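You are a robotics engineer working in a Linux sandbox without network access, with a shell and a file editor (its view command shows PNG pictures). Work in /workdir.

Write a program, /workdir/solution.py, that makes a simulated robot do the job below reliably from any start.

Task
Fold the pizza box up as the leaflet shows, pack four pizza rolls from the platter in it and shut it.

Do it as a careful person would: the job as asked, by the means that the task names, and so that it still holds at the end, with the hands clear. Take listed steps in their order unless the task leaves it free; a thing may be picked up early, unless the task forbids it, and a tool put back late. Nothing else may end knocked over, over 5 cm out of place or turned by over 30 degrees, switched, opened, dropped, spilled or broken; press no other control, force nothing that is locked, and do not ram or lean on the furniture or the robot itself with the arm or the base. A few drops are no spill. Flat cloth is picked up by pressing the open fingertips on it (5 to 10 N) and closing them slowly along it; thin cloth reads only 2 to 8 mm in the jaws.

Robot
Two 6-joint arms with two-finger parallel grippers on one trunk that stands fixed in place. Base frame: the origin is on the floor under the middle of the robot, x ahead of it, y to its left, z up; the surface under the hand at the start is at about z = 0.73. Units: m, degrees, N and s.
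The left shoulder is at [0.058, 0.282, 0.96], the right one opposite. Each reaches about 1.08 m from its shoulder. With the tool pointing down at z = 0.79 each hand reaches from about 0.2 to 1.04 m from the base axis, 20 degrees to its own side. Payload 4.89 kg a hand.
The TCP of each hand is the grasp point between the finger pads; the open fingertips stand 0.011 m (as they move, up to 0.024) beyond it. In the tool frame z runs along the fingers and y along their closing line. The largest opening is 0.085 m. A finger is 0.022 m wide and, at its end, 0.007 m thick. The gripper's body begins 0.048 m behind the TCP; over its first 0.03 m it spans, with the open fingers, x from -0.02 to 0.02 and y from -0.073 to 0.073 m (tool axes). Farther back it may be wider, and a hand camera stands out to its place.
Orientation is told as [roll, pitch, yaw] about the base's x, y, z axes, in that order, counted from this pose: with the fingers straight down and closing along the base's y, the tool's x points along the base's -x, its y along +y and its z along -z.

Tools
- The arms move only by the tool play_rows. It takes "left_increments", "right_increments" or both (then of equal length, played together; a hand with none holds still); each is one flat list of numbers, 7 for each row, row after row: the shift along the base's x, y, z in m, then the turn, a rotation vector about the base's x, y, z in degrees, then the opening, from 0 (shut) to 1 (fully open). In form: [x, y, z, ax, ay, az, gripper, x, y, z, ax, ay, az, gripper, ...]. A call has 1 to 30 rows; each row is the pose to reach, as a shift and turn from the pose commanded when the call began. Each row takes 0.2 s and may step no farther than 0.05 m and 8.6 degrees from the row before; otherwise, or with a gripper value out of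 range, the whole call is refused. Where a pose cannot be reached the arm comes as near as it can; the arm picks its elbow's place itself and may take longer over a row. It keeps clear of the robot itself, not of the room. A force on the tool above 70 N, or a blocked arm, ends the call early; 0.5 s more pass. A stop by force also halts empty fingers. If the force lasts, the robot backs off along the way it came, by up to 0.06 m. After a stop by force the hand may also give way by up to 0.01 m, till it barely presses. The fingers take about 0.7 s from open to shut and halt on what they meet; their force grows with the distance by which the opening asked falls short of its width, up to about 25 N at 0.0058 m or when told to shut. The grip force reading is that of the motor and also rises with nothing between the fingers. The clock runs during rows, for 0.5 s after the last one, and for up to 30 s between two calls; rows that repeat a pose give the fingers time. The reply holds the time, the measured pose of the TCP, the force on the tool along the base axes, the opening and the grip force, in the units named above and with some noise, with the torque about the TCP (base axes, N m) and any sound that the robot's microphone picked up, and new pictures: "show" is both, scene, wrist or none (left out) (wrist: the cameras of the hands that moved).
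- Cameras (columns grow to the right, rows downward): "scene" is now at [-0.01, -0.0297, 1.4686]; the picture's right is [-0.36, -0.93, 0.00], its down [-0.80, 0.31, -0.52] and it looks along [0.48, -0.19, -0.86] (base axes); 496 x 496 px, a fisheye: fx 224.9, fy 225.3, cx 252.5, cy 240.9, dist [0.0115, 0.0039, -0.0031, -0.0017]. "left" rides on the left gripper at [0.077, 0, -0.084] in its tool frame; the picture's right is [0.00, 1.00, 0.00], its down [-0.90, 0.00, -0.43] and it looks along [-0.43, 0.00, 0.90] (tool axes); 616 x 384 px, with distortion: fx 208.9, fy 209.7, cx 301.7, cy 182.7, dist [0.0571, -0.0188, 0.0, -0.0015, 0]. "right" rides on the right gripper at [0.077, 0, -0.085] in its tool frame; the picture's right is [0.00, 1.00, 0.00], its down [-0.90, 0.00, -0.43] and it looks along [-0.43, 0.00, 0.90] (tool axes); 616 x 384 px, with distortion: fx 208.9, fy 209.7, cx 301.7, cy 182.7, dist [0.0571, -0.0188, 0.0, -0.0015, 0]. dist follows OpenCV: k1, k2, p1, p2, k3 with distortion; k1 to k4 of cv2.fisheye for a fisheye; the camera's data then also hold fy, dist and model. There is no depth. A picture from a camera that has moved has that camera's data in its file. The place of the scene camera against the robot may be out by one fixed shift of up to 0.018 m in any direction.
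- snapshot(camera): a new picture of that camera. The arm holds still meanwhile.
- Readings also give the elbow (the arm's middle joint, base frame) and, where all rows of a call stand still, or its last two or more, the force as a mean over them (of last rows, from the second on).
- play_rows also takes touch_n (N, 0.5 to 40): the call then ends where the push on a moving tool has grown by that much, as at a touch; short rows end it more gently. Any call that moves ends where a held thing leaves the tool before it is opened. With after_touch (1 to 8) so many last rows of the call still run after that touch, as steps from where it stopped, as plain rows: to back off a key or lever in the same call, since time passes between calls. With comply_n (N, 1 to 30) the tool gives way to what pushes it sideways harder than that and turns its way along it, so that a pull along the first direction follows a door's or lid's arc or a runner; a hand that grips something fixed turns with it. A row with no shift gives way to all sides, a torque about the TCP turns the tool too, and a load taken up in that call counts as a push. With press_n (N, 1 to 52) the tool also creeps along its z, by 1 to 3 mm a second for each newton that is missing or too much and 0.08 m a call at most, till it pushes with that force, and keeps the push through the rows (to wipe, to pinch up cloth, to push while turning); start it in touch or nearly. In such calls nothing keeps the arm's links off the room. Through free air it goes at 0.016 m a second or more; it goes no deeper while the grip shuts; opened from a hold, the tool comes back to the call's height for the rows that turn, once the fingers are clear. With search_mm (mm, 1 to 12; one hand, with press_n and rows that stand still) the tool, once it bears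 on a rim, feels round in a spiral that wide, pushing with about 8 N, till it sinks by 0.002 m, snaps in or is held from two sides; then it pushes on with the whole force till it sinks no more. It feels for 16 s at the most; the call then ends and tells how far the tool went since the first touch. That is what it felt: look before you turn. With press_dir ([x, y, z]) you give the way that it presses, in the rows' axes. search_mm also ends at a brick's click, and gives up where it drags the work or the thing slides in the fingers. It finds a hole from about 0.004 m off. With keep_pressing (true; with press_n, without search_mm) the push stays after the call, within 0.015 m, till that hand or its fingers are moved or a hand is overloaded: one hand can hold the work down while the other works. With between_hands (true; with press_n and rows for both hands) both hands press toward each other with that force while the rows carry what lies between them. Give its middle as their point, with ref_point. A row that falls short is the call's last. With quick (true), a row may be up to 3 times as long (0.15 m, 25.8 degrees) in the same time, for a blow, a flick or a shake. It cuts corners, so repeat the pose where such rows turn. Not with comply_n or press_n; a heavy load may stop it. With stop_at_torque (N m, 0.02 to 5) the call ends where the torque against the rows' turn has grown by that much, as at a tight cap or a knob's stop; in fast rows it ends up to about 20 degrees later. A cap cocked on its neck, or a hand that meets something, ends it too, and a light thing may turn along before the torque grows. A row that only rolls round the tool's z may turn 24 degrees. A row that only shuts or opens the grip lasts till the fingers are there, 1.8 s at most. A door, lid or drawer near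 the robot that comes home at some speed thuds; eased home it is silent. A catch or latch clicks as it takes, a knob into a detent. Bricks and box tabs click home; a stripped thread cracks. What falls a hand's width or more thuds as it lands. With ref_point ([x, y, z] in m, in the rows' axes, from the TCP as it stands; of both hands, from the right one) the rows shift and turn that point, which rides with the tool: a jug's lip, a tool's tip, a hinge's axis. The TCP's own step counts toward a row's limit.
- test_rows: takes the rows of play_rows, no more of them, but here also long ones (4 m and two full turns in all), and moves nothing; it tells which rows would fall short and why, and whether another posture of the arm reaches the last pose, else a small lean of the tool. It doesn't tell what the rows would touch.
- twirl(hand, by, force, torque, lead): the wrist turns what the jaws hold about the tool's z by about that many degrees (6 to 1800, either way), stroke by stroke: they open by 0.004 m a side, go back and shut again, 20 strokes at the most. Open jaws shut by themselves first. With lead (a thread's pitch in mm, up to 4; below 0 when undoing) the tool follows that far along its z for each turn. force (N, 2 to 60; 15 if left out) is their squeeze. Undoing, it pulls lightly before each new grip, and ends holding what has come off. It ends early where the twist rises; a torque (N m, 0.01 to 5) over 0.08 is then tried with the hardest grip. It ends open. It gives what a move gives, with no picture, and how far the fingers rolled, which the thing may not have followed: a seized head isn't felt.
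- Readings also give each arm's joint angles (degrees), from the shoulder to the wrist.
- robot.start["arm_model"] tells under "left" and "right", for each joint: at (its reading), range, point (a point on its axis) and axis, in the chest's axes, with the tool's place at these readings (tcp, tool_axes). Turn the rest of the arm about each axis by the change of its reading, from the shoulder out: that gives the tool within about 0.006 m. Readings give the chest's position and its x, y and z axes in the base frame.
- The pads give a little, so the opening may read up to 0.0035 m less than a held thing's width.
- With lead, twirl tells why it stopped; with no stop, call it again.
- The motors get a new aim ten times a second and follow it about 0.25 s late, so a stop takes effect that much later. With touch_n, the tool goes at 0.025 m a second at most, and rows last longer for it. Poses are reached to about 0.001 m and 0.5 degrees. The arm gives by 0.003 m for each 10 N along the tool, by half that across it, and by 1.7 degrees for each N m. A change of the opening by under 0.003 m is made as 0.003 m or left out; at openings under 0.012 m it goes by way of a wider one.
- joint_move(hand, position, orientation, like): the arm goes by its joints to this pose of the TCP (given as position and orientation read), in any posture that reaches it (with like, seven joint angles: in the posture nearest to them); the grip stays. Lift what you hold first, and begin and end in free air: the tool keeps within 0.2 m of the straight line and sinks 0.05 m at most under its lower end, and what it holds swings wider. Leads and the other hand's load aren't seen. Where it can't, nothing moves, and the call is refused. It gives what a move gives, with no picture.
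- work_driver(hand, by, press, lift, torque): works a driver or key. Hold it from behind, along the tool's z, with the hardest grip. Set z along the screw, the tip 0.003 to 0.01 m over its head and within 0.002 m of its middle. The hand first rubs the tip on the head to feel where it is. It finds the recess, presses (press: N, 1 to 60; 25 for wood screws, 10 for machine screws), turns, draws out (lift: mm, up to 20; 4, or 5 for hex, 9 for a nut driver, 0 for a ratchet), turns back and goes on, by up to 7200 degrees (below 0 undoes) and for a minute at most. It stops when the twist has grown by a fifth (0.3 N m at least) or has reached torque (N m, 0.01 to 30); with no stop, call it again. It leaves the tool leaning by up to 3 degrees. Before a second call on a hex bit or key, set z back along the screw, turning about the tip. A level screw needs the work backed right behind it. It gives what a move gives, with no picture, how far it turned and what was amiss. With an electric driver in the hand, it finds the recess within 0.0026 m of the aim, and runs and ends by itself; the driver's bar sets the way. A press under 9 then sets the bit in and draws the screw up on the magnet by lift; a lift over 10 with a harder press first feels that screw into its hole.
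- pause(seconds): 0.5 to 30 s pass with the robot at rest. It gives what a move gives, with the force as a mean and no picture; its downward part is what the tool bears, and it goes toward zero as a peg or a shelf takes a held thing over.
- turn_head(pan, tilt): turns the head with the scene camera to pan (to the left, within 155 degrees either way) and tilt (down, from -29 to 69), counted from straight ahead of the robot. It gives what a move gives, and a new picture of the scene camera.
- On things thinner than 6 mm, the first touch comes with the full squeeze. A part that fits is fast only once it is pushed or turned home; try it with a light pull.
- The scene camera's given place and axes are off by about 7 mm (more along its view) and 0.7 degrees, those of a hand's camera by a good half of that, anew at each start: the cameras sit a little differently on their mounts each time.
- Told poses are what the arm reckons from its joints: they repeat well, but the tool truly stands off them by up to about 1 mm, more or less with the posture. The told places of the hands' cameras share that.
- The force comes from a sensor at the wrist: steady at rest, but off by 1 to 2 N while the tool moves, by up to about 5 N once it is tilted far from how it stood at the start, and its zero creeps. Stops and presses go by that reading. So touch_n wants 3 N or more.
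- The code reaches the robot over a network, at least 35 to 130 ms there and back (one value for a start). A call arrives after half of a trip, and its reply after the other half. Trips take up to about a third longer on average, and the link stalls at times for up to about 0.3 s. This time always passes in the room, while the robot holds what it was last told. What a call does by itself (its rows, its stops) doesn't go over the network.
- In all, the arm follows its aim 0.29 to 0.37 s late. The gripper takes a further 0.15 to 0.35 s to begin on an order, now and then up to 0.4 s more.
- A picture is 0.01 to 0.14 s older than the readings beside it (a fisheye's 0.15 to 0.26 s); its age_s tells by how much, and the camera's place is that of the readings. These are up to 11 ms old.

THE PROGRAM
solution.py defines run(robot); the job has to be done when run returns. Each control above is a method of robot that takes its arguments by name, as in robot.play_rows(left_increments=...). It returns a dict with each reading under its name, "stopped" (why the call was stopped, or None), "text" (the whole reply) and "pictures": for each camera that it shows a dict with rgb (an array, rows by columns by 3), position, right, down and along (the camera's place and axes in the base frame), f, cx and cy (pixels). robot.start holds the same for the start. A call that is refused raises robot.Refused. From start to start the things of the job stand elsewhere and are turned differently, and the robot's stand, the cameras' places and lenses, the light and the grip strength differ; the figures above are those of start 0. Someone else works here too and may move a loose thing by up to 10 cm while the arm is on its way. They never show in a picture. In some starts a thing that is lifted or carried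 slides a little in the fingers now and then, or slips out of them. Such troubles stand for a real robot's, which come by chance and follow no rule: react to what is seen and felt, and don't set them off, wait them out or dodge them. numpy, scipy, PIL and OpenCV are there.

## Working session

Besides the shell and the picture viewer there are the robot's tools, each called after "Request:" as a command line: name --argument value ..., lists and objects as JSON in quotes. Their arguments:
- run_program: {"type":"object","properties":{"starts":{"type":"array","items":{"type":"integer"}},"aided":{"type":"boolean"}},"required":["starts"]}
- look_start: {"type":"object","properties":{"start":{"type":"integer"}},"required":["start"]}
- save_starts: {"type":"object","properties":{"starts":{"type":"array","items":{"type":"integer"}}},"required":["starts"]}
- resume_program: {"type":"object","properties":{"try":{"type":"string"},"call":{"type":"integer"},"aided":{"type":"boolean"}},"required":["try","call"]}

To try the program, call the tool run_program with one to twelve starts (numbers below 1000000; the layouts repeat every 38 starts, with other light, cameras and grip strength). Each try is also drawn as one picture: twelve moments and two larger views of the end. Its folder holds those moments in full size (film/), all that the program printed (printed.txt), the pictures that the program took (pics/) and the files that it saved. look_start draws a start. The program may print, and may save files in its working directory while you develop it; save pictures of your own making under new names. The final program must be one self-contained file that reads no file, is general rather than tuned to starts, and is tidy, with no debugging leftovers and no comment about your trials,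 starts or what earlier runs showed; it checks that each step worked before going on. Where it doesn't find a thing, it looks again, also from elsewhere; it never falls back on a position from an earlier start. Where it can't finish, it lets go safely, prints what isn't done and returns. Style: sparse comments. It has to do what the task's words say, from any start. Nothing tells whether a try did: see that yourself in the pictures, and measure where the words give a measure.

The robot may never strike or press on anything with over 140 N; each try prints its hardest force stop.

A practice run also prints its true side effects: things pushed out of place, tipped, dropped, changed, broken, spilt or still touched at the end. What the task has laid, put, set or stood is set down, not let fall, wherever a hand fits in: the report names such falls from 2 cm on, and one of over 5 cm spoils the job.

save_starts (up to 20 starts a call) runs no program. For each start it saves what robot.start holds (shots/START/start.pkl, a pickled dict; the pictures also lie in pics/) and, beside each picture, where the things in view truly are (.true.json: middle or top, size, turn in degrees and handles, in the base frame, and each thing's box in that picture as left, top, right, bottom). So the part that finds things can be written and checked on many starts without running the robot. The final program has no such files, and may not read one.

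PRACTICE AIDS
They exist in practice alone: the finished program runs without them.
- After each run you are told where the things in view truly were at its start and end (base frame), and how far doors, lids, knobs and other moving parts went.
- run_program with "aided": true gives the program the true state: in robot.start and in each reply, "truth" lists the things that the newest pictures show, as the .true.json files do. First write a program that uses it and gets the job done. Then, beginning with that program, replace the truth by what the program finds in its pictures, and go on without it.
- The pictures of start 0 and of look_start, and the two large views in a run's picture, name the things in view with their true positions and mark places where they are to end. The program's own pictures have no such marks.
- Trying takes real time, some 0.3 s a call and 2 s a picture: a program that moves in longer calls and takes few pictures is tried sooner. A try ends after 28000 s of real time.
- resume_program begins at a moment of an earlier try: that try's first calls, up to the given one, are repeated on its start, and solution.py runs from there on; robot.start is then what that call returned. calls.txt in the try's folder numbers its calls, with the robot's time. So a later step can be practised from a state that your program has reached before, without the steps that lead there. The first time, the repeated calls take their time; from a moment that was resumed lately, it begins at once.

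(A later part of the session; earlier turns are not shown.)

```bash
cd /workdir; cat src/c_plan.py src/d_hands.py
```

```text
# ---------------------------------------------------------------- tool poses and reach

class Pose:
    """Place and axes of a TCP in the base frame, with the opening of the jaws."""

    def __init__(self, position, axes, gap):
        self.position, self.axes, self.gap = np.asarray(position, float), axes, gap

    def shifted(self, by):
        return Pose(self.position + by, self.axes, self.gap)

    def opened(self, gap):
        return Pose(self.position, self.axes, gap)

    def tip(self):
        return self.position + self.axes[:, 2] * finger_length(self.gap)


def finger_length(gap):
    """How far the fingertips stand beyond the TCP; they swing forward as the jaws shut."""
    return np.sqrt(0.0567 ** 2 - (gap / 2 - 0.0055) ** 2) - 0.0325


def tool(camera, toward=(0, 0), lean=0.0):
    """Axes of a tool that points down, its camera on the side given by an angle, its top leaning toward (x, y)."""
    return turn(np.cross(Z, [*toward, 0.0]), lean) @ turn(Z, camera) @ np.diag([1.0, -1.0, -1.0])


class Arm:
    """Kinematics of an elbow-up arm, enough to tell how comfortably it reaches a pose."""

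    def __init__(self, start, hand):
        model = start['arm_model'][hand]
        points, axes = np.array(model['point']), np.array(model['axis'])
        self.base = points[0] + start['chest position']
        self.offset = (points[0] - points[5]) @ axes[1]
        self.wrist = np.linalg.norm(points[6] - points[5]) / np.sqrt(2)
        self.hand = (model['tcp'] - points[5]) @ np.array(model['tool_axes'])[2]
        self.length = sum(np.linalg.norm(np.cross(points[j] - points[i], axes[1])) for i, j in ((1, 3), (3, 4)))

    def posture(self, position, axes):
        """Distance from shoulder to wrist, and the roll of the last joint."""
        along = axes[..., 2]
        centre = position - self.hand * along - self.base
        radius = np.maximum(np.hypot(centre[..., 0], centre[..., 1]), abs(self.offset))
        heading = np.arctan2(centre[..., 1], centre[..., 0]) + np.arcsin(self.offset / radius)
        ahead = np.stack([np.cos(heading), np.sin(heading), 0 * heading], -1)
        link = unit(np.cross(along, np.cross(Z, ahead)))
        wrist = centre - self.wrist * link
        roll = np.degrees(np.arctan2((link * axes[..., 1]).sum(-1), -(link * axes[..., 0]).sum(-1)))
        return np.hypot((wrist * ahead).sum(-1), wrist[..., 2]), roll

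    def margin(self, position, axes):
        """How far (m) the arm is from its full stretch, from the trunk and from the stop of its wrist."""
        stretch, roll = self.posture(position, axes)
        radius = np.linalg.norm((position - self.hand * axes[..., 2] - self.base)[..., :2], axis=-1)
        limits = self.length - 0.004 - stretch, radius - 0.295, position[..., 0] - 0.26, (170 - np.abs(roll)) / 300
        return np.min(np.broadcast_arrays(*limits), 0)


# ---------------------------------------------------------------- where to work

def patches(mask, least):
    """The convex hulls of the sizeable patches of a mask."""
    mask = cv2.morphologyEx(mask.astype(np.uint8), cv2.MORPH_OPEN, np.ones((3, 3), np.uint8))
    contours = cv2.findContours(mask, cv2.RETR_EXTERNAL, cv2.CHAIN_APPROX_SIMPLE)[0]
    return [cv2.convexHull(c) for c in contours if cv2.contourArea(c) >= least]


def best_rectangle(gains):
    """Corners of the rectangle round the middle of a map that gathers the most gain."""
    size = len(gains)
    middle, best = size // 2, (-np.inf, None)
    for angle in np.arange(0, 90, 1.0):
        warp = cv2.getRotationMatrix2D((middle, middle), angle, 1)
        turned = cv2.warpAffine(gains, warp, (size, size), borderValue=-1)
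        limits = [(middle - 20, middle + 20)] * 2
        for axis in (0, 1, 0, 1):
            sums = np.cumsum(np.take(turned, range(*limits[1 - axis]), 1 - axis).sum(1 - axis))
            limits[axis] = sums[:middle].argmin(), middle + sums[middle:].argmax()
        gain = turned[slice(*limits[0]), slice(*limits[1])].sum()
        if gain > best[0]:
            corners = np.array([(limits[1][i], limits[0][j], 1) for i, j in ((0, 0), (0, 1), (1, 1), (1, 0))])
            best = gain, corners @ cv2.invertAffineTransform(warp).T
    return np.int32(np.rint(best[1]))


class Ground:
    """Maps of the distance to the table's edge, to the platter and to the leaflet."""

    CELL, SIZE = 0.005, 300

    def __init__(self, views, box):
        self.corner = box.pose[:2] - self.CELL * self.SIZE / 2
        cells = grid(np.arange(self.SIZE), np.arange(self.SIZE)).reshape(self.SIZE, self.SIZE, 2)[..., ::-1]
        points = np.dstack([self.corner + cells * self.CELL, np.full(cells.shape[:2], TABLE)])
        wood, blue, pale, card, light = np.zeros((5, self.SIZE, self.SIZE), bool)
        for view in views:
            pixels, origin = view.project(points), view.camera()[0]
            rgb = view.sample(pixels, view.rgb)
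            wood |= is_wood(rgb, view.level)
            light |= rgb.max(2) > 0.5 * view.level
            if view.name != 'scene':
                hit = np.isfinite(cast(box.frames(), origin, unit(points - origin).reshape(-1, 3))[0])
                hit = cv2.dilate(hit.reshape(wood.shape).astype(np.uint8), np.ones((5, 5), np.uint8)) > 0
                blue |= is_blue(rgb, view.level)
                pale |= (view.sample(pixels) > 0.55) & ~hit
                card |= hit
        gains = np.select([wood, card, light | blue], [1.0, 0.5, -0.1], -1.0)
        gains *= np.exp(-((points[..., :2] - place(box.pose, [0, 0.07, 0])[:2]) ** 2).sum(2) / 0.4 ** 2)
        table = self.filled([best_rectangle(gains.astype(np.float32))])
        inland = cv2.erode(table, np.ones((5, 5), np.uint8)) > 0
        platter = self.filled(sorted(patches(blue & inland, 100), key=cv2.contourArea)[-1:])
        leaflet = self.filled(patches(pale & ~wood & inland & (platter == 0), 100))
        self.table = self.distance(table) - self.distance(1 - table)
        self.platter = self.distance(1 - platter) - self.distance(platter)
        self.leaflet = self.distance(1 - leaflet) - self.distance(leaflet)

    def filled(self, hulls):
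        mask = np.zeros((self.SIZE, self.SIZE), np.uint8)
        for hull in hulls:
            cv2.fillConvexPoly(mask, hull, 1)
        return mask

    def distance(self, mask):
        return np.minimum(cv2.distanceTransform(mask, cv2.DIST_L2, 5) * self.CELL, 1.0)

    def at(self, field, points):
        cells = np.clip(np.rint((points[..., :2] - self.corner) / self.CELL), 0, self.SIZE - 1).astype(int)
        return field[cells[..., 1], cells[..., 0]]

    def lets_pass(self, box, goal):
        """Whether the box can be slid straight to a pose without coming at the platter or the leaflet."""
        corners = place(np.linspace(box.pose, goal, 12), box.corners())
        room = np.minimum(self.at(self.platter, corners), self.at(self.leaflet, corners))
        return (room >= np.minimum(room[0] - 0.004, 0.012)).all()

    def bare(self, points):
        return self.at(np.minimum(self.table, np.minimum(self.platter, self.leaflet)), points) > 0.015


class Stage:
    """What a part of the job needs, in the box frame: tool poses, and places that need table or free room."""

    def __init__(self, poses, borne, fingers, wrists, then=None):
        self.poses, self.then = poses, then
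        self.borne, self.fingers, self.wrists = (np.c_[points, np.zeros(len(points))]
                                                 for points in (borne, fingers, wrists))

    def awkwardness(self, poses, ground, arms):
        """How badly each pose of the box lacks reach, table under it or room around it (m squared)."""
        def lack(field, points, wanted):
            return shortfall(ground.at(field, place(poses, points)), wanted)

        yaws = turn(Z, poses[:, 2])
        margins = np.stack([arms[hand].margin(place(poses, np.array(tip) - 0.02 * axes[:, 2]), yaws @ axes)
                            for hand, tip, axes in self.poses], -1)
        askew = np.abs(wrap(poses[:, 2] - easy_yaw(poses)))[:, None]
        return (8 * shortfall(margins, 0.015) + 0.1 * shortfall(margins, 0.05) + 2e-5 * shortfall(YAW_PLAY + 2, askew)
                + lack(ground.table, self.borne, 0.015) + 0.01 * lack(ground.table, self.fingers, 0.0)
                + 2 * lack(ground.platter, self.fingers, 0.02) + 2 * lack(ground.leaflet, self.fingers, 0.04)
                + lack(ground.leaflet, self.wrists, 0.0) + 0.02 * lack(ground.leaflet, self.wrists, 0.04))


def shortfall(values, wanted):
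    return (np.maximum(0, wanted - values) ** 2).sum(-1)


def easy_yaw(poses):
    """The turn of the box at which the two arms keep best clear of each other."""
    return 160 + 110 * poses[:, 1]


def both_sides(*points):
    return [(sx * x, y) for x, y in points for sx in (-1, 1)]


CAMERA_SIDE = {LEFT: -90, RIGHT: 90}
YAW_PLAY, WORTH_A_SLIDE = 12, 0.022 ** 2
SHUTTING = Stage(
    poses=[(LEFT, (0.1, -0.04, 0.1), tool(-90, (1, 0), 37)), (RIGHT, (-0.1, -0.04, 0.1), tool(90, (-1, 0), 37)),
           (LEFT, (-0.04, 0.04, 0.1), tool(-90)), (LEFT, (0, -0.12, 0.02), tool(-90, (0, -1), 25)),
           (RIGHT, (0, 0.3, 0.08), tool(0, (0, 1), 35))],
    borne=both_sides((0.1, -0.1), (0.1, 0.1)),
    fingers=both_sides((0.11, -0.11), (0.11, 0), (0.11, 0.11), (0.11, 0.25), (0, -0.14)),
    wrists=[(-0.26, -0.06), (-0.26, 0.045)])
CREASING = Stage(
    poses=[(RIGHT, (0.12, 0.245, 0.02), tool(90, (1, 0), 33)), (RIGHT, (-0.12, 0.245, 0.02), tool(90, (-1, 0), 33)),
           (RIGHT, (0, 0.355, 0.02), tool(0, (0, 1), 33)), (LEFT, (0, 0.18, 0.09), tool(-90, (0, -1), 20))],
    borne=both_sides((0.1, -0.09), (0.1, 0.1), (0.08, 0.25), (0, 0.3)),
    fingers=both_sides((0.09, -0.095), (0, -0.095), (0.09, 0.05), (0.15, 0.2), (0.15, 0.29), (0.07, 0.37)),
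    wrists=[(-0.26, 0.14), (-0.26, 0.25)], then=SHUTTING)
FOLDING = Stage(
    poses=[(LEFT, (0, -0.185, 0), tool(0, (0, -1), 25)), (LEFT, (0, -0.075, 0.06), tool(0, (0, -1), 40)),
           (LEFT, (-0.156, -0.13, 0.065), tool(-90, (1, 0), 9)), (LEFT, (0.137, -0.14, 0.02), tool(-90, (-1, 0), 6)),
           (RIGHT, (-0.13, 0.045, 0.02), tool(90, (-1, 0), 33)), (RIGHT, (0.13, 0.045, 0.02), tool(90, (1, 0), 33)),
           (RIGHT, (0.137, 0.14, 0.02), tool(90, (-1, 0), 6))],
    borne=both_sides((0.1, -0.1), (0.1, 0.1), (0, -0.19), (0, 0.2)),
    fingers=both_sides((0, -0.235), (0.085, -0.2), (0.137, -0.15), (0.15, -0.05), (0.17, 0.045), (0.137, 0.15),
                       (0.125, 0.29), (0.07, 0.36)),
    wrists=[(-0.26, -0.06), (-0.26, 0.045), (-0.26, 0.14), (-0.2, -0.2), (0, -0.3)], then=CREASING)


def choose_workplace(box, stage, ground, arms):
    """The best pose to which the box can be slid straight; None if it is about as well placed as it is."""
    present = stage.awkwardness(box.pose[None], ground, arms)[0]
    if present < WORTH_A_SLIDE:
        return None
    poses = grid(np.arange(0.4, 0.75, 0.01), box.pose[1] + span(0.32, 0.01), span(YAW_PLAY, 3))
    poses[:, 2] = box.pose[2] + wrap(poses[:, 2] + easy_yaw(poses) - box.pose[2])
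    costs = stage.awkwardness(poses, ground, arms)
    ranks, later = costs + 2e-4 * np.linalg.norm((poses - box.pose) * [1, 1, 0.004], axis=1), stage.then
    while later:
        ranks += 0.2 * np.minimum(later.awkwardness(poses, ground, arms), 3 * WORTH_A_SLIDE)
        later = later.then
    for best in np.argsort(ranks):
        if ground.lets_pass(box, poses[best]):
            worth = present - costs[best] > WORTH_A_SLIDE and box.distance(poses[best]) > 0.012
            return poses[best] if worth else None


# ---------------------------------------------------------------- moving

HANDS = (LEFT, RIGHT)
OPEN = 0.085
FAST, STEADY, SLOW = 0.045, 0.012, 0.006
ROWS_PER_CALL = 30


class Hands:
    """Plays paths of poses on the two arms and keeps the last reading."""

    def __init__(self, robot):
        self.robot, self.reading = robot, robot.start
        self.arms = {hand: Arm(robot.start, hand) for hand in HANDS}
        self.aim = {hand: self.measured(hand) for hand in HANDS}

    def measured(self, hand):
        axes = Rotation.from_euler('xyz', self.reading[hand + '_orientation'], degrees=True).as_matrix() @ tool(180)
        return Pose(self.reading[hand + '_position'], axes, min(OPEN, self.reading[hand + '_finger_gap']))

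    def force(self, hand):
        return np.array(self.reading[hand + '_wrist_force'])

    def sync(self, hand):
        self.aim[hand] = self.measured(hand).opened(self.aim[hand].gap)

    def wait(self, seconds):
        self.reading = self.robot.pause(seconds=seconds)

    def rows(self, paths, step):
        """The paths cut into rows, each a dict of poses that the hands reach together."""
        rows, last = [], {hand: self.aim[hand] for hand in paths}
        for index in range(max(map(len, paths.values()))):
            goal = {hand: path[min(index, len(path) - 1)] for hand, path in paths.items()}
            shifts = {hand: goal[hand].position - last[hand].position for hand in paths}
            turns = {hand: Rotation.from_matrix(goal[hand].axes @ last[hand].axes.T).as_rotvec(True) for hand in paths}
            count = int(max(max(np.linalg.norm(shifts[h]) / step, np.linalg.norm(turns[h]) / 8) for h in paths)) + 1
            for part in np.arange(1, count + 1) / count:
                rows.append({hand: Pose(last[hand].position + part * shifts[hand],
                                        turn(turns[hand], part) @ last[hand].axes, goal[hand].gap) for hand in paths})
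            last = goal
        return rows

    def move(self, paths, step=FAST, rest=0, **options):
        """Follow the paths. Returns False if a touch that was asked for ended the move."""
        rows = self.rows(paths, step)
        rows += rows[-1:] * rest
        while rows:
            batch, increments = rows[:ROWS_PER_CALL], {}
            for hand in paths:
                aim = self.aim[hand]
                increments[hand + '_increments'] = [float(value) for row in batch for value in (
                    *(row[hand].position - aim.position),
                    *Rotation.from_matrix(row[hand].axes @ aim.axes.T).as_rotvec(True), row[hand].gap / OPEN)]
            self.reading = self.robot.play_rows(**increments, **options)
            self.aim.update(batch[-1])
            rows = rows[len(batch):]
            stopped, short = self.reading['stopped'], 'short by' in self.reading['text']
            if not stopped and not short:
                continue
            row = re.search(r'in row (\d+)', stopped or '')
            done = min(int(row[1]), len(batch)) if row else len(batch)
            self.aim.update(batch[done - 1])
            for hand in paths:
                self.sync(hand)
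            if short:
                raise Setback('a hand cannot reach its place')
            if 'held thing' in stopped:
                # also reported when card springs off a finger, so the caller judges by what it sees and feels
                rows = batch[min(done, len(batch) - 1):] + rows if done < len(batch) or rows else []
                rows = rows and self.rows({hand: [row[hand] for row in rows] for hand in paths}, max(step, STEADY))
            elif 'touch_n' in options and 'limit' not in stopped:
                return False
            else:
                raise Setback('a hand was stopped: ' + stopped)
        return True

    def grip(self, hand, gap):
        self.move({hand: [self.aim[hand].opened(gap)]}, rest=3)

    def halfway(self, hand, start, goal):
        """A pose between two others, by way of which the wrist rolls without meeting its stop."""
        arm, middle = self.arms[hand], (start.position + goal.position) / 2
        roll = np.mean([arm.posture(pose.position, pose.axes)[1] for pose in (start, goal)])
        axes = turn(Rotation.from_matrix(goal.axes @ start.axes.T).as_rotvec(True), 0.5) @ start.axes
        if abs(arm.posture(middle, axes)[1] - roll) > 45:
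            axes = tool(arm.posture(middle, tool(0))[1] - roll)
        return Pose(middle, axes, goal.gap)

    def within_reach(self, hand, pose):
        """The pose, drawn toward the arm's base as far as the arm needs."""
        arm = self.arms[hand]
        shifts = np.arange(0, 0.3, 0.005)[:, None] * unit((arm.base - pose.position) * [1, 1, 0])
        return pose.shifted(shifts[np.argmax(arm.posture(pose.position + shifts, pose.axes)[0] < arm.length - 0.008)])

    def travel(self, goals, clearance):
        """Up to the clearance, across and down; ends at rest with the aims checked against the readings."""
        def path(hand):
            start, end = (pose.shifted(Z * max(0, TABLE + clearance - pose.tip()[2]))
                          for pose in (self.aim[hand], goals[hand]))
            across = start, self.halfway(hand, start, end), end
            return [self.within_reach(hand, pose) for pose in across] + [goals[hand]]

        self.move({hand: path(hand) for hand in goals}, rest=1)
        for hand in goals:
            self.sync(hand)

    def back_off(self, hand, distance):
        """Draw a hand back along its fingers."""
        self.sync(hand)
        aim = self.aim[hand]
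        self.move({hand: [self.within_reach(hand, aim.shifted(-distance * aim.axes[:, 2]))]}, 0.02, rest=1)
```

```bash
cd /workdir; cat src/e_bench.py src/f_setup.py
```

```text
# ---------------------------------------------------------------- working on the box

HOVER, ABOVE_LID, ABOVE_LEAFLET = 0.12, 0.27, 0.31
FINGER_HALF = 0.011
HOLD_FORCE, SIDE_STIFFNESS = 40, 2400
END = {LEFT: -1, RIGHT: 1}
OTHER = {LEFT: RIGHT, RIGHT: LEFT}


def fingertip(box, point, axes, gap, pad=0 * X, edge=0 * X):
    """The pose that puts the fingertips at a box-frame point; pad picks a finger and edge a corner, by direction."""
    spot = [FINGER_HALF * np.sign(axes[:, 0] @ edge), gap / 2 * np.sign(axes[:, 1] @ pad), finger_length(gap)]
    return Pose(place(box.pose, point - axes @ spot), turn(Z, box.pose[2]) @ axes, gap)


class Crease:
    """Poses of a hand whose jaws close across a crease that lies on the table."""

    def __init__(self, box, camera, outward, point):
        self.box, self.camera, self.outward, self.origin = box, camera, outward, np.array([*point, 0.0])

    def pose(self, lean, out, up, gap=0.05, pad=1):
        axes = tool(self.camera, self.outward[:2], lean)
        return fingertip(self.box, self.origin + out * self.outward + up * Z, axes, gap, pad * self.outward)

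    def abreast(self, y):
        """The same crease, worked on as near to this y as it runs."""
        return Crease(self.box, self.camera, self.outward, (self.origin[0], y if self.outward[0] else self.origin[1]))

    def behind(self, angle, radius, lean):
        """The tip of the outer pad against the outer face of a panel that stands at this angle."""
        half = CARD / 2
        return self.pose(lean, radius * cos(angle) + half * sin(angle), half + radius * sin(angle) - half * cos(angle))


class Bench:
    """The hands, the cameras and what is known of the box."""

    def __init__(self, robot):
        self.robot, self.hands = robot, Hands(robot)
        self.cameras = {name: Camera(name, robot.start['pictures'][name]) for name in ('scene', *HANDS)}
        self.box = self.ground = self.holder = None
        self.unsure, self.tolerance, self.attempt = set(), 5.0, 0

    def view(self, name):
        return View(self.cameras[name], self.robot.snapshot(camera=name)['pictures'][name])

    def look(self, views=None, leeway=0.04):
        """Find the box afresh, and the panels that are being worked on; returns how far it has moved."""
        box = track(views or [self.view(hand) for hand in HANDS], self.box, self.unsure, self.tolerance, self.ground)
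        if box is None:
            raise Setback('the box is not seen clearly')
        moved, self.box = box.distance(self.box.pose), box
        if moved > leeway:
            raise Setback('the box has moved')
        return moved

    def look_again(self):
        """Find the box from high above, from other places if need be."""
        for middle, apart, height in ((0.05, 0.13, ABOVE_LID), (0.0, 0.12, 0.19), (0.03, 0.2, ABOVE_LEAFLET)):
            height = max(height, self.clearance())
            goals = {hand: self.lookout(hand, middle + END[hand] * apart, height).opened(0.015) for hand in HANDS}
            with contextlib.suppress(Setback):
                self.hands.travel({hand: self.hands.within_reach(hand, goals[hand]) for hand in HANDS}, height)
                return self.look(leeway=np.inf)
        raise Setback('the box is not found')

    def angle(self, name):
        return self.box.angles[name]

    def expect(self, angles):
        self.box = self.box.changed(angles)
        self.unsure |= set(angles) - {'top', 'inner', 'lid'}

    def lookout(self, hand, y=None, height=HOVER):
        """A pose over the hand's own end of the box, from which its camera sees along the box."""
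        y = END[hand] * 0.11 if y is None else y
        return fingertip(self.box, (0, y, height), tool(CAMERA_SIDE[hand], (0, END[hand]), 10), 0.05)

    def clearance(self):
        """A height at which the fingertips pass over all of the box."""
        return max(HOVER, 0.03 + self.box.corners()[:, 2].max())

    def travel(self, goals):
        self.hands.travel(goals, self.clearance())

    def hold(self, hand, y, worker_y=None, worker=True, lean=20):
        """Press the box on the table with one hand, which keeps pressing while the other works."""
        if self.holder == (hand, y):
            return
        self.let_go()

        def pose(height):
            return fingertip(self.box, (0, y, height), tool(CAMERA_SIDE[hand], (0, END[hand]), lean), 0.04)

        worker_y = y - END[hand] * 0.17 if worker_y is None else worker_y
        for _ in range(3):
            aside = {OTHER[hand]: self.lookout(OTHER[hand], worker_y, self.clearance())} if worker else {}
            self.travel({hand: pose(0.09), **aside})
            if self.look() < 0.01:
                break
        self.hands.move({hand: [pose(0.06), pose(0.0115)]}, STEADY)
        self.holder = hand, y
        if y > HALF_Y:
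            # the creased back wall tips the base up a little while the lid is held flat
            self.box = self.box.changed({'back': 0, 'lid': 0})
            self.expect({'base': 5})
        self.press(0 * X)
        if self.hands.force(hand)[2] < 0.5 * HOLD_FORCE or worker and self.look() > 0.012:
            raise Setback('the box is not held down')

    def press(self, shift):
        hand = self.holder[0]
        self.hands.move({hand: [self.hands.aim[hand].shifted(shift)]}, rest=2,
                        press_n=HOLD_FORCE, press_dir=[0, 0, -1], keep_pressing=True)

    def brace(self, outward):
        """Load the holding hand against a push that is to come, which the table alone would not bear."""
        excess = (self.hands.force(self.holder[0]) + 6.5 * outward) * [1, 1, 0]
        self.press(np.clip(excess / SIDE_STIFFNESS, -0.007, 0.007))

    def let_go(self):
        if self.holder:
            hand, self.holder = self.holder[0], None
            self.hands.sync(hand)
            self.hands.move({hand: [self.hands.aim[hand].shifted(0.04 * Z)]}, STEADY, rest=1)
            self.hands.sync(hand)
            if self.angle('base'):
                self.box = self.box.changed({'base': 0, 'back': 5})
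                self.unsure.discard('base')

    def prise(self, hand, crease, length, push=13.5, top=50, follow=0.5, ease=0.0):
        """Lift a flat panel: press a pad against its cut edge, swing it up and let it spring back."""
        hands, beside = self.hands, length + 0.007
        outward = turn(Z, self.box.pose[2]) @ crease.outward
        self.travel({hand: crease.pose(4, beside, 0.065)})
        self.brace(outward)
        hands.move({hand: [crease.pose(4, beside, 0.007)]}, STEADY, rest=1)
        idle = hands.force(hand)
        probe = crease.pose(4, beside, -0.0025)
        hands.move({hand: [probe]}, SLOW, rest=1)
        floor = 0.0
        if hands.force(hand)[2] - idle[2] > 2:
            floor = hands.measured(hand).position[2] - probe.position[2] - 0.0021
        if floor > 0.0025:
            raise Setback('a finger landed on the card instead of beside it')
        radius, low = length - 0.006, floor - 0.0012
        hands.move({hand: [crease.pose(4, beside, low), crease.pose(4, radius, low)]}, 0.003, rest=1)
        felt = (hands.force(hand) - idle) @ outward
        if felt < 3:
            raise Setback('the finger missed the edge of the card')
        radius -= np.clip((push + self.attempt - felt) / 1700, -0.002, 0.005)
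        angles = np.arange(0, top + 1, 5)
        swing = [crease.pose(4 + follow * a, r * cos(a), np.interp(a, [0, 15], [low, floor]) + (r + 0.002) * sin(a))
                 for a, r in zip(angles, radius + np.interp(angles, [10, 30], [0, ease]))]
        hands.move({hand: swing[:1] * 2 + swing}, STEADY, rest=1)
        lifted = (hands.force(hand) - idle) @ outward > 3
        hands.move({hand: [crease.pose(4 + follow * top, length + 0.008, 0.75 * length * sin(top) + 0.006)]}, STEADY)
        if not lifted:
            raise Setback('the card slipped off the finger')

    def bend(self, hand, crease, length, start, end, dwell, least_lean=5):
        """Get the outer finger under a raised panel, carry it round and keep it there while the crease sets."""
        angles = np.linspace(max(20, start - 15), end, 14)
        leans = np.clip(90 - angles, least_lean, 33)
        out, up = length * cos(start) + 0.007, np.clip(length * sin(start) - 0.012, 0.0055, 0.028)
        if self.hands.aim[hand].tip()[2] > TABLE + 0.09:
            self.travel({hand: crease.pose(leans[0], out, 0.07)})
        path = [crease.pose(leans[0], out, up)] + [crease.behind(a, length - 0.014, k) for a, k in zip(angles, leans)]
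        self.hands.move({hand: path}, STEADY, rest=1)
        self.hands.wait(dwell)

    def fold(self, hand, name, crease, length, end, dwell, also=()):
        """Fold a panel well past its place, so that it stays up when it springs back."""
        start = self.angle(name)
        self.unsure.add(name)
        if start < 9:
            # nearly in line with the holding hand, or the push would turn the box
            self.prise(hand, crease.abreast(self.holder[1] + 0.035), length)
            start = 13
        self.expect({name: 0.55 * end, **dict(also)})
        self.bend(hand, crease, length, start, end, dwell)
        out = length * cos(0.42 * end) + 0.006
        back = [crease.behind(a, length - 0.014, 5) for a in np.linspace(end, 0.5 * end, 5)]
        self.hands.move({hand: back + [crease.pose(5, out, 0.036), crease.pose(5, out, 0.08)]}, 0.03)
        self.inspect(hand, crease.origin[1] + 0.03)

    def inspect(self, hand, y):
        self.travel({hand: self.lookout(hand, y)})
        self.look()

    def withdraw(self):
        """Open both hands and take them clear above the box, the one that holds it last."""
        hands = self.hands
        for hand in sorted(HANDS, key=lambda hand: bool(self.holder) and hand == self.holder[0]):
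            with contextlib.suppress(Setback, self.robot.Refused):
                if self.holder and hand == self.holder[0]:
                    self.let_go()
                hands.sync(hand)
                if hands.aim[hand].gap < 0.06:
                    hands.grip(hand, min(OPEN, max(0.04, hands.measured(hand).gap + 0.012)))
                if hands.aim[hand].tip()[2] < TABLE + ABOVE_LID:
                    hands.back_off(hand, 0.08)


# ---------------------------------------------------------------- finding and placing the blank

FRONT_CORNER = (0.103, -0.149), (0.1357, -0.1163)
BACK_CORNER = (0.1357, 0.1141), (0.103, 0.1468)
WING_SHOULDER = (0.111, 0.17), (0.125, 0.235)


def find_blank(bench):
    """Search the table for the flat blank, with the hands and the head moved if it is not seen at first."""
    hands, pictures = bench.hands, bench.robot.start['pictures']
    for ahead, aside, pan in ((0.5, 0.2, 0), (0.65, 0.15, -25), (0.55, 0.35, 25), (None, None, None)):
        views = {name: View(bench.cameras[name], picture) for name, picture in pictures.items()}
        close = [views[hand] for hand in HANDS]
        box = fit(close, search(views.values(), Box((0.64, 0.02, 0)), 0.44, 176))
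        found, seen = agreement(close, box, tolerance=3)
        if found > max(50, 0.55 * seen):
            bench.box = box
            return
        if ahead:
            goals = {hand: Pose((ahead, -END[hand] * aside, TABLE + 0.36), tool(180), OPEN) for hand in HANDS}
            hands.travel(goals, ABOVE_LEAFLET)
            bench.robot.turn_head(pan=pan, tilt=55)
            pictures = {name: bench.view(name).picture for name in bench.cameras}
    raise Setback('the blank is not found')


def survey(bench):
    """Map the table, the platter and the leaflet from high above the blank."""
    goals = {}
    for hand, y in ((LEFT, -0.2), (RIGHT, 0.2)):
        pose = fingertip(bench.box, (0.03, y, ABOVE_LEAFLET), tool(0), OPEN)
        offset = (pose.position - bench.hands.arms[hand].base) * [1, 1, 0]
        distance = np.linalg.norm(offset)
        goals[hand] = pose.shifted(offset * (np.clip(distance, 0.42, 0.8) / distance - 1))
    bench.hands.travel(goals, ABOVE_LEAFLET)
    views = [bench.view(name) for name in bench.cameras]
    box = track(views[1:], bench.box, (), 4)
    if box is None:
        find_blank(bench)
        raise Setback('the blank was lost from sight')
    bench.box = box
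    bench.ground = Ground(views, box)


def astride(pose, sx, points, slack, height):
    """The fingertips beside the blank on one of its sides, with the edges of the pads at two points of its outline."""
    a, b = np.array(points)
    outward = unit((b - a)[::-1] * (1, -1))
    x, y = (a + b) / 2 + outward * (FINGER_HALF + 0.0012) + slack * (outward + (0.7, 0))
    axes = tool(sx * np.degrees(np.arctan2(outward[1], outward[0])))
    return fingertip(Box(pose), (sx * x, y, height), axes, np.linalg.norm(b - a))


def slide_blank(bench, goal):
    """Slide the flat blank toward a pose, caged between two opposite corners."""
    hands, ground = bench.hands, bench.ground

    def cage(hold, way, height=-0.0007, slack=0.012 + 0.003 * bench.attempt):
        return {hand: [astride(pose, *hold[hand], slack, height) for pose in way] for hand in HANDS}

    def feasible(hold, way):
        """How many poses of the way the hands can follow, and the room they have."""
        margins = np.min([[hands.arms[hand].margin(pose.position, pose.axes) for pose in path]
                          for height in (0, 0.1) for hand, path in cage(hold, way, height).items()], 0)
        fingers = np.array([[pose.position + grid([-0.011, 0.011], [-1, 1], [0]) * (1, pose.gap / 2 + 0.008, 0)
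                             @ pose.axes.T for pose in path] for path in cage(hold, way).values()])
        platter, leaflet = (ground.at(field, fingers).min((0, 2)) for field in (ground.platter, ground.leaflet))
        clear = (margins > -0.003) & (platter > 0.012 + 0.003 * bench.attempt)
        return np.cumprod(clear).sum(), np.min([margins, platter, leaflet])

    way = np.linspace(bench.box.pose, goal, 16)
    hold = max(({LEFT: (sx, FRONT_CORNER), RIGHT: (-sx, BACK_CORNER)} for sx in (1, -1)),
               key=lambda hold: feasible(hold, way))
    if feasible(hold, way)[0] < 3:
        # no hand gets at a front corner, so draw the blank back by its wings first
        hold = {LEFT: (1, WING_SHOULDER), RIGHT: (-1, WING_SHOULDER)}
        way = np.linspace(way[0], [*place(way[0], 0.045 * Y)[:2], way[0, 2]], 4)
    count = feasible(hold, way)[0]
    if count < 3 or not ground.lets_pass(bench.box, way[count - 1]):
        raise Setback('there is no room to slide the blank')
    hands.travel({hand: path[0] for hand, path in cage(hold, way[:1], 0.1).items()}, HOVER)
    if bench.look(leeway=np.inf) > 0.015:
        return
    way = np.linspace(bench.box.pose, way[count - 1], 10)
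    hands.move(cage(hold, way[:1], 0.035), 0.03)
    for height in (0.006, -0.0007):
        hands.move(cage(hold, way[:1], height), SLOW, rest=2)
        if any(hands.force(hand)[2] > 5 and hands.measured(hand).tip()[2] > TABLE + 0.0018 for hand in HANDS):
            raise Setback('a finger did not come down beside the blank')
    bench.box = Box(way[-1])
    hands.move(cage(hold, way, slack=0), STEADY, rest=1)
    hands.move(cage(hold, way[-1:], 0.1), 0.03, rest=1)
    bench.look(leeway=np.inf)


def slide_by_side(bench, goal, sides):
    """Slide the box to a pose by one of its standing sides."""
    hands = bench.hands

    def astraddle(hand, sx, pose, gap, height=0.028):
        return fingertip(Box(pose), (sx * HALF_X, END[hand] * 0.01, height), tool(CAMERA_SIDE[hand]), gap)

    def margin(choice):
        poses = [astraddle(*choice, pose, 0, 0.09) for pose in np.linspace(bench.box.pose, goal, 5)]
        return min(hands.arms[choice[0]].margin(pose.position, pose.axes) for pose in poses)

    def aside(pose):
        above = fingertip(Box(pose), (0, -END[hand] * 0.17, bench.clearance()), tool(-CAMERA_SIDE[hand]), 0.05)
        return hands.within_reach(OTHER[hand], above)

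    lid_up = bench.angle('back') > 25
    hand, sx = max(itertools.product([LEFT] if lid_up else HANDS, sides), key=margin)
    bench.travel({hand: astraddle(hand, sx, bench.box.pose, 0.034, 0.09), OTHER[hand]: aside(bench.box.pose)})
    if bench.look(leeway=np.inf) > 0.012:
        return
    way = np.linspace(bench.box.pose, goal, 8)
    hands.move({hand: [astraddle(hand, sx, way[0], 0.034, height) for height in (0.08, 0.028)]}, STEADY)
    hands.move({hand: [astraddle(hand, sx, way[0], 0)]}, rest=5)
    if hands.measured(hand).gap < 0.0015:
        raise Setback('the side is not between the fingers')
    bench.box = Box(goal, bench.box.angles)
    hands.move({hand: [astraddle(hand, sx, pose, 0) for pose in way], OTHER[hand]: [*map(aside, way)]}, STEADY, rest=1)
    hands.move({hand: [astraddle(hand, sx, goal, 0.034)]}, rest=3)
    hands.move({hand: [astraddle(hand, sx, goal, 0.034, HOVER)]}, 0.03, rest=1)
    bench.look(leeway=np.inf)


def slide_to_workplace(bench, stage):
    """Bring the box to where both hands reach all that the stage needs."""
    for _ in range(5):
        sides = [sx for sx in (-1, 1) if bench.angle(('side', sx)) > 72 and bench.angle('lid') < 50]
        flat = max(bench.box.angles.values()) < 9
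        goal = choose_workplace(bench.box, stage, bench.ground, bench.hands.arms) if flat or sides else None
        if goal is None:
            return
        bench.let_go()
        if flat:
            slide_blank(bench, goal)
        else:
            slide_by_side(bench, goal, sides)
    raise Setback('the box does not come to a place within reach')


def calibrate(bench):
    """Learn how the hand cameras sit on their mounts from several views of the flat blank."""
    views, box = [], bench.box
    for camera, height, left_y, right_y in ((0, 0.16, -0.08, 0.2), (0, 0.05, -0.1, 0.25),
                                            (90, 0.13, -0.1, 0.22), (90, 0.05, -0.04, 0.12)):
        bench.hands.travel({hand: fingertip(box, (0, y, height), tool(END[hand] * camera), OPEN)
                            for hand, y in ((LEFT, left_y), (RIGHT, right_y))}, 0.05)
        views += [bench.view(hand) for hand in HANDS]
    mounts = [bench.cameras[hand].mount for hand in HANDS]
    box = fit(views, box, reaches=(14, 10, 6, 4, 2.5, 2, 2), mounts=mounts)
    if any(found < 0.6 * seen for found, seen in (agreement([view], box, tolerance=2) for view in views)):
        for mount in mounts:
            mount[:] = 0
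        raise Setback('the views of the blank do not agree')
    bench.box, bench.tolerance = box, 2.0


def set_up(bench):
    if bench.box is None:
        find_blank(bench)
    survey(bench)
    slide_to_workplace(bench, FOLDING)
    calibrate(bench)
```

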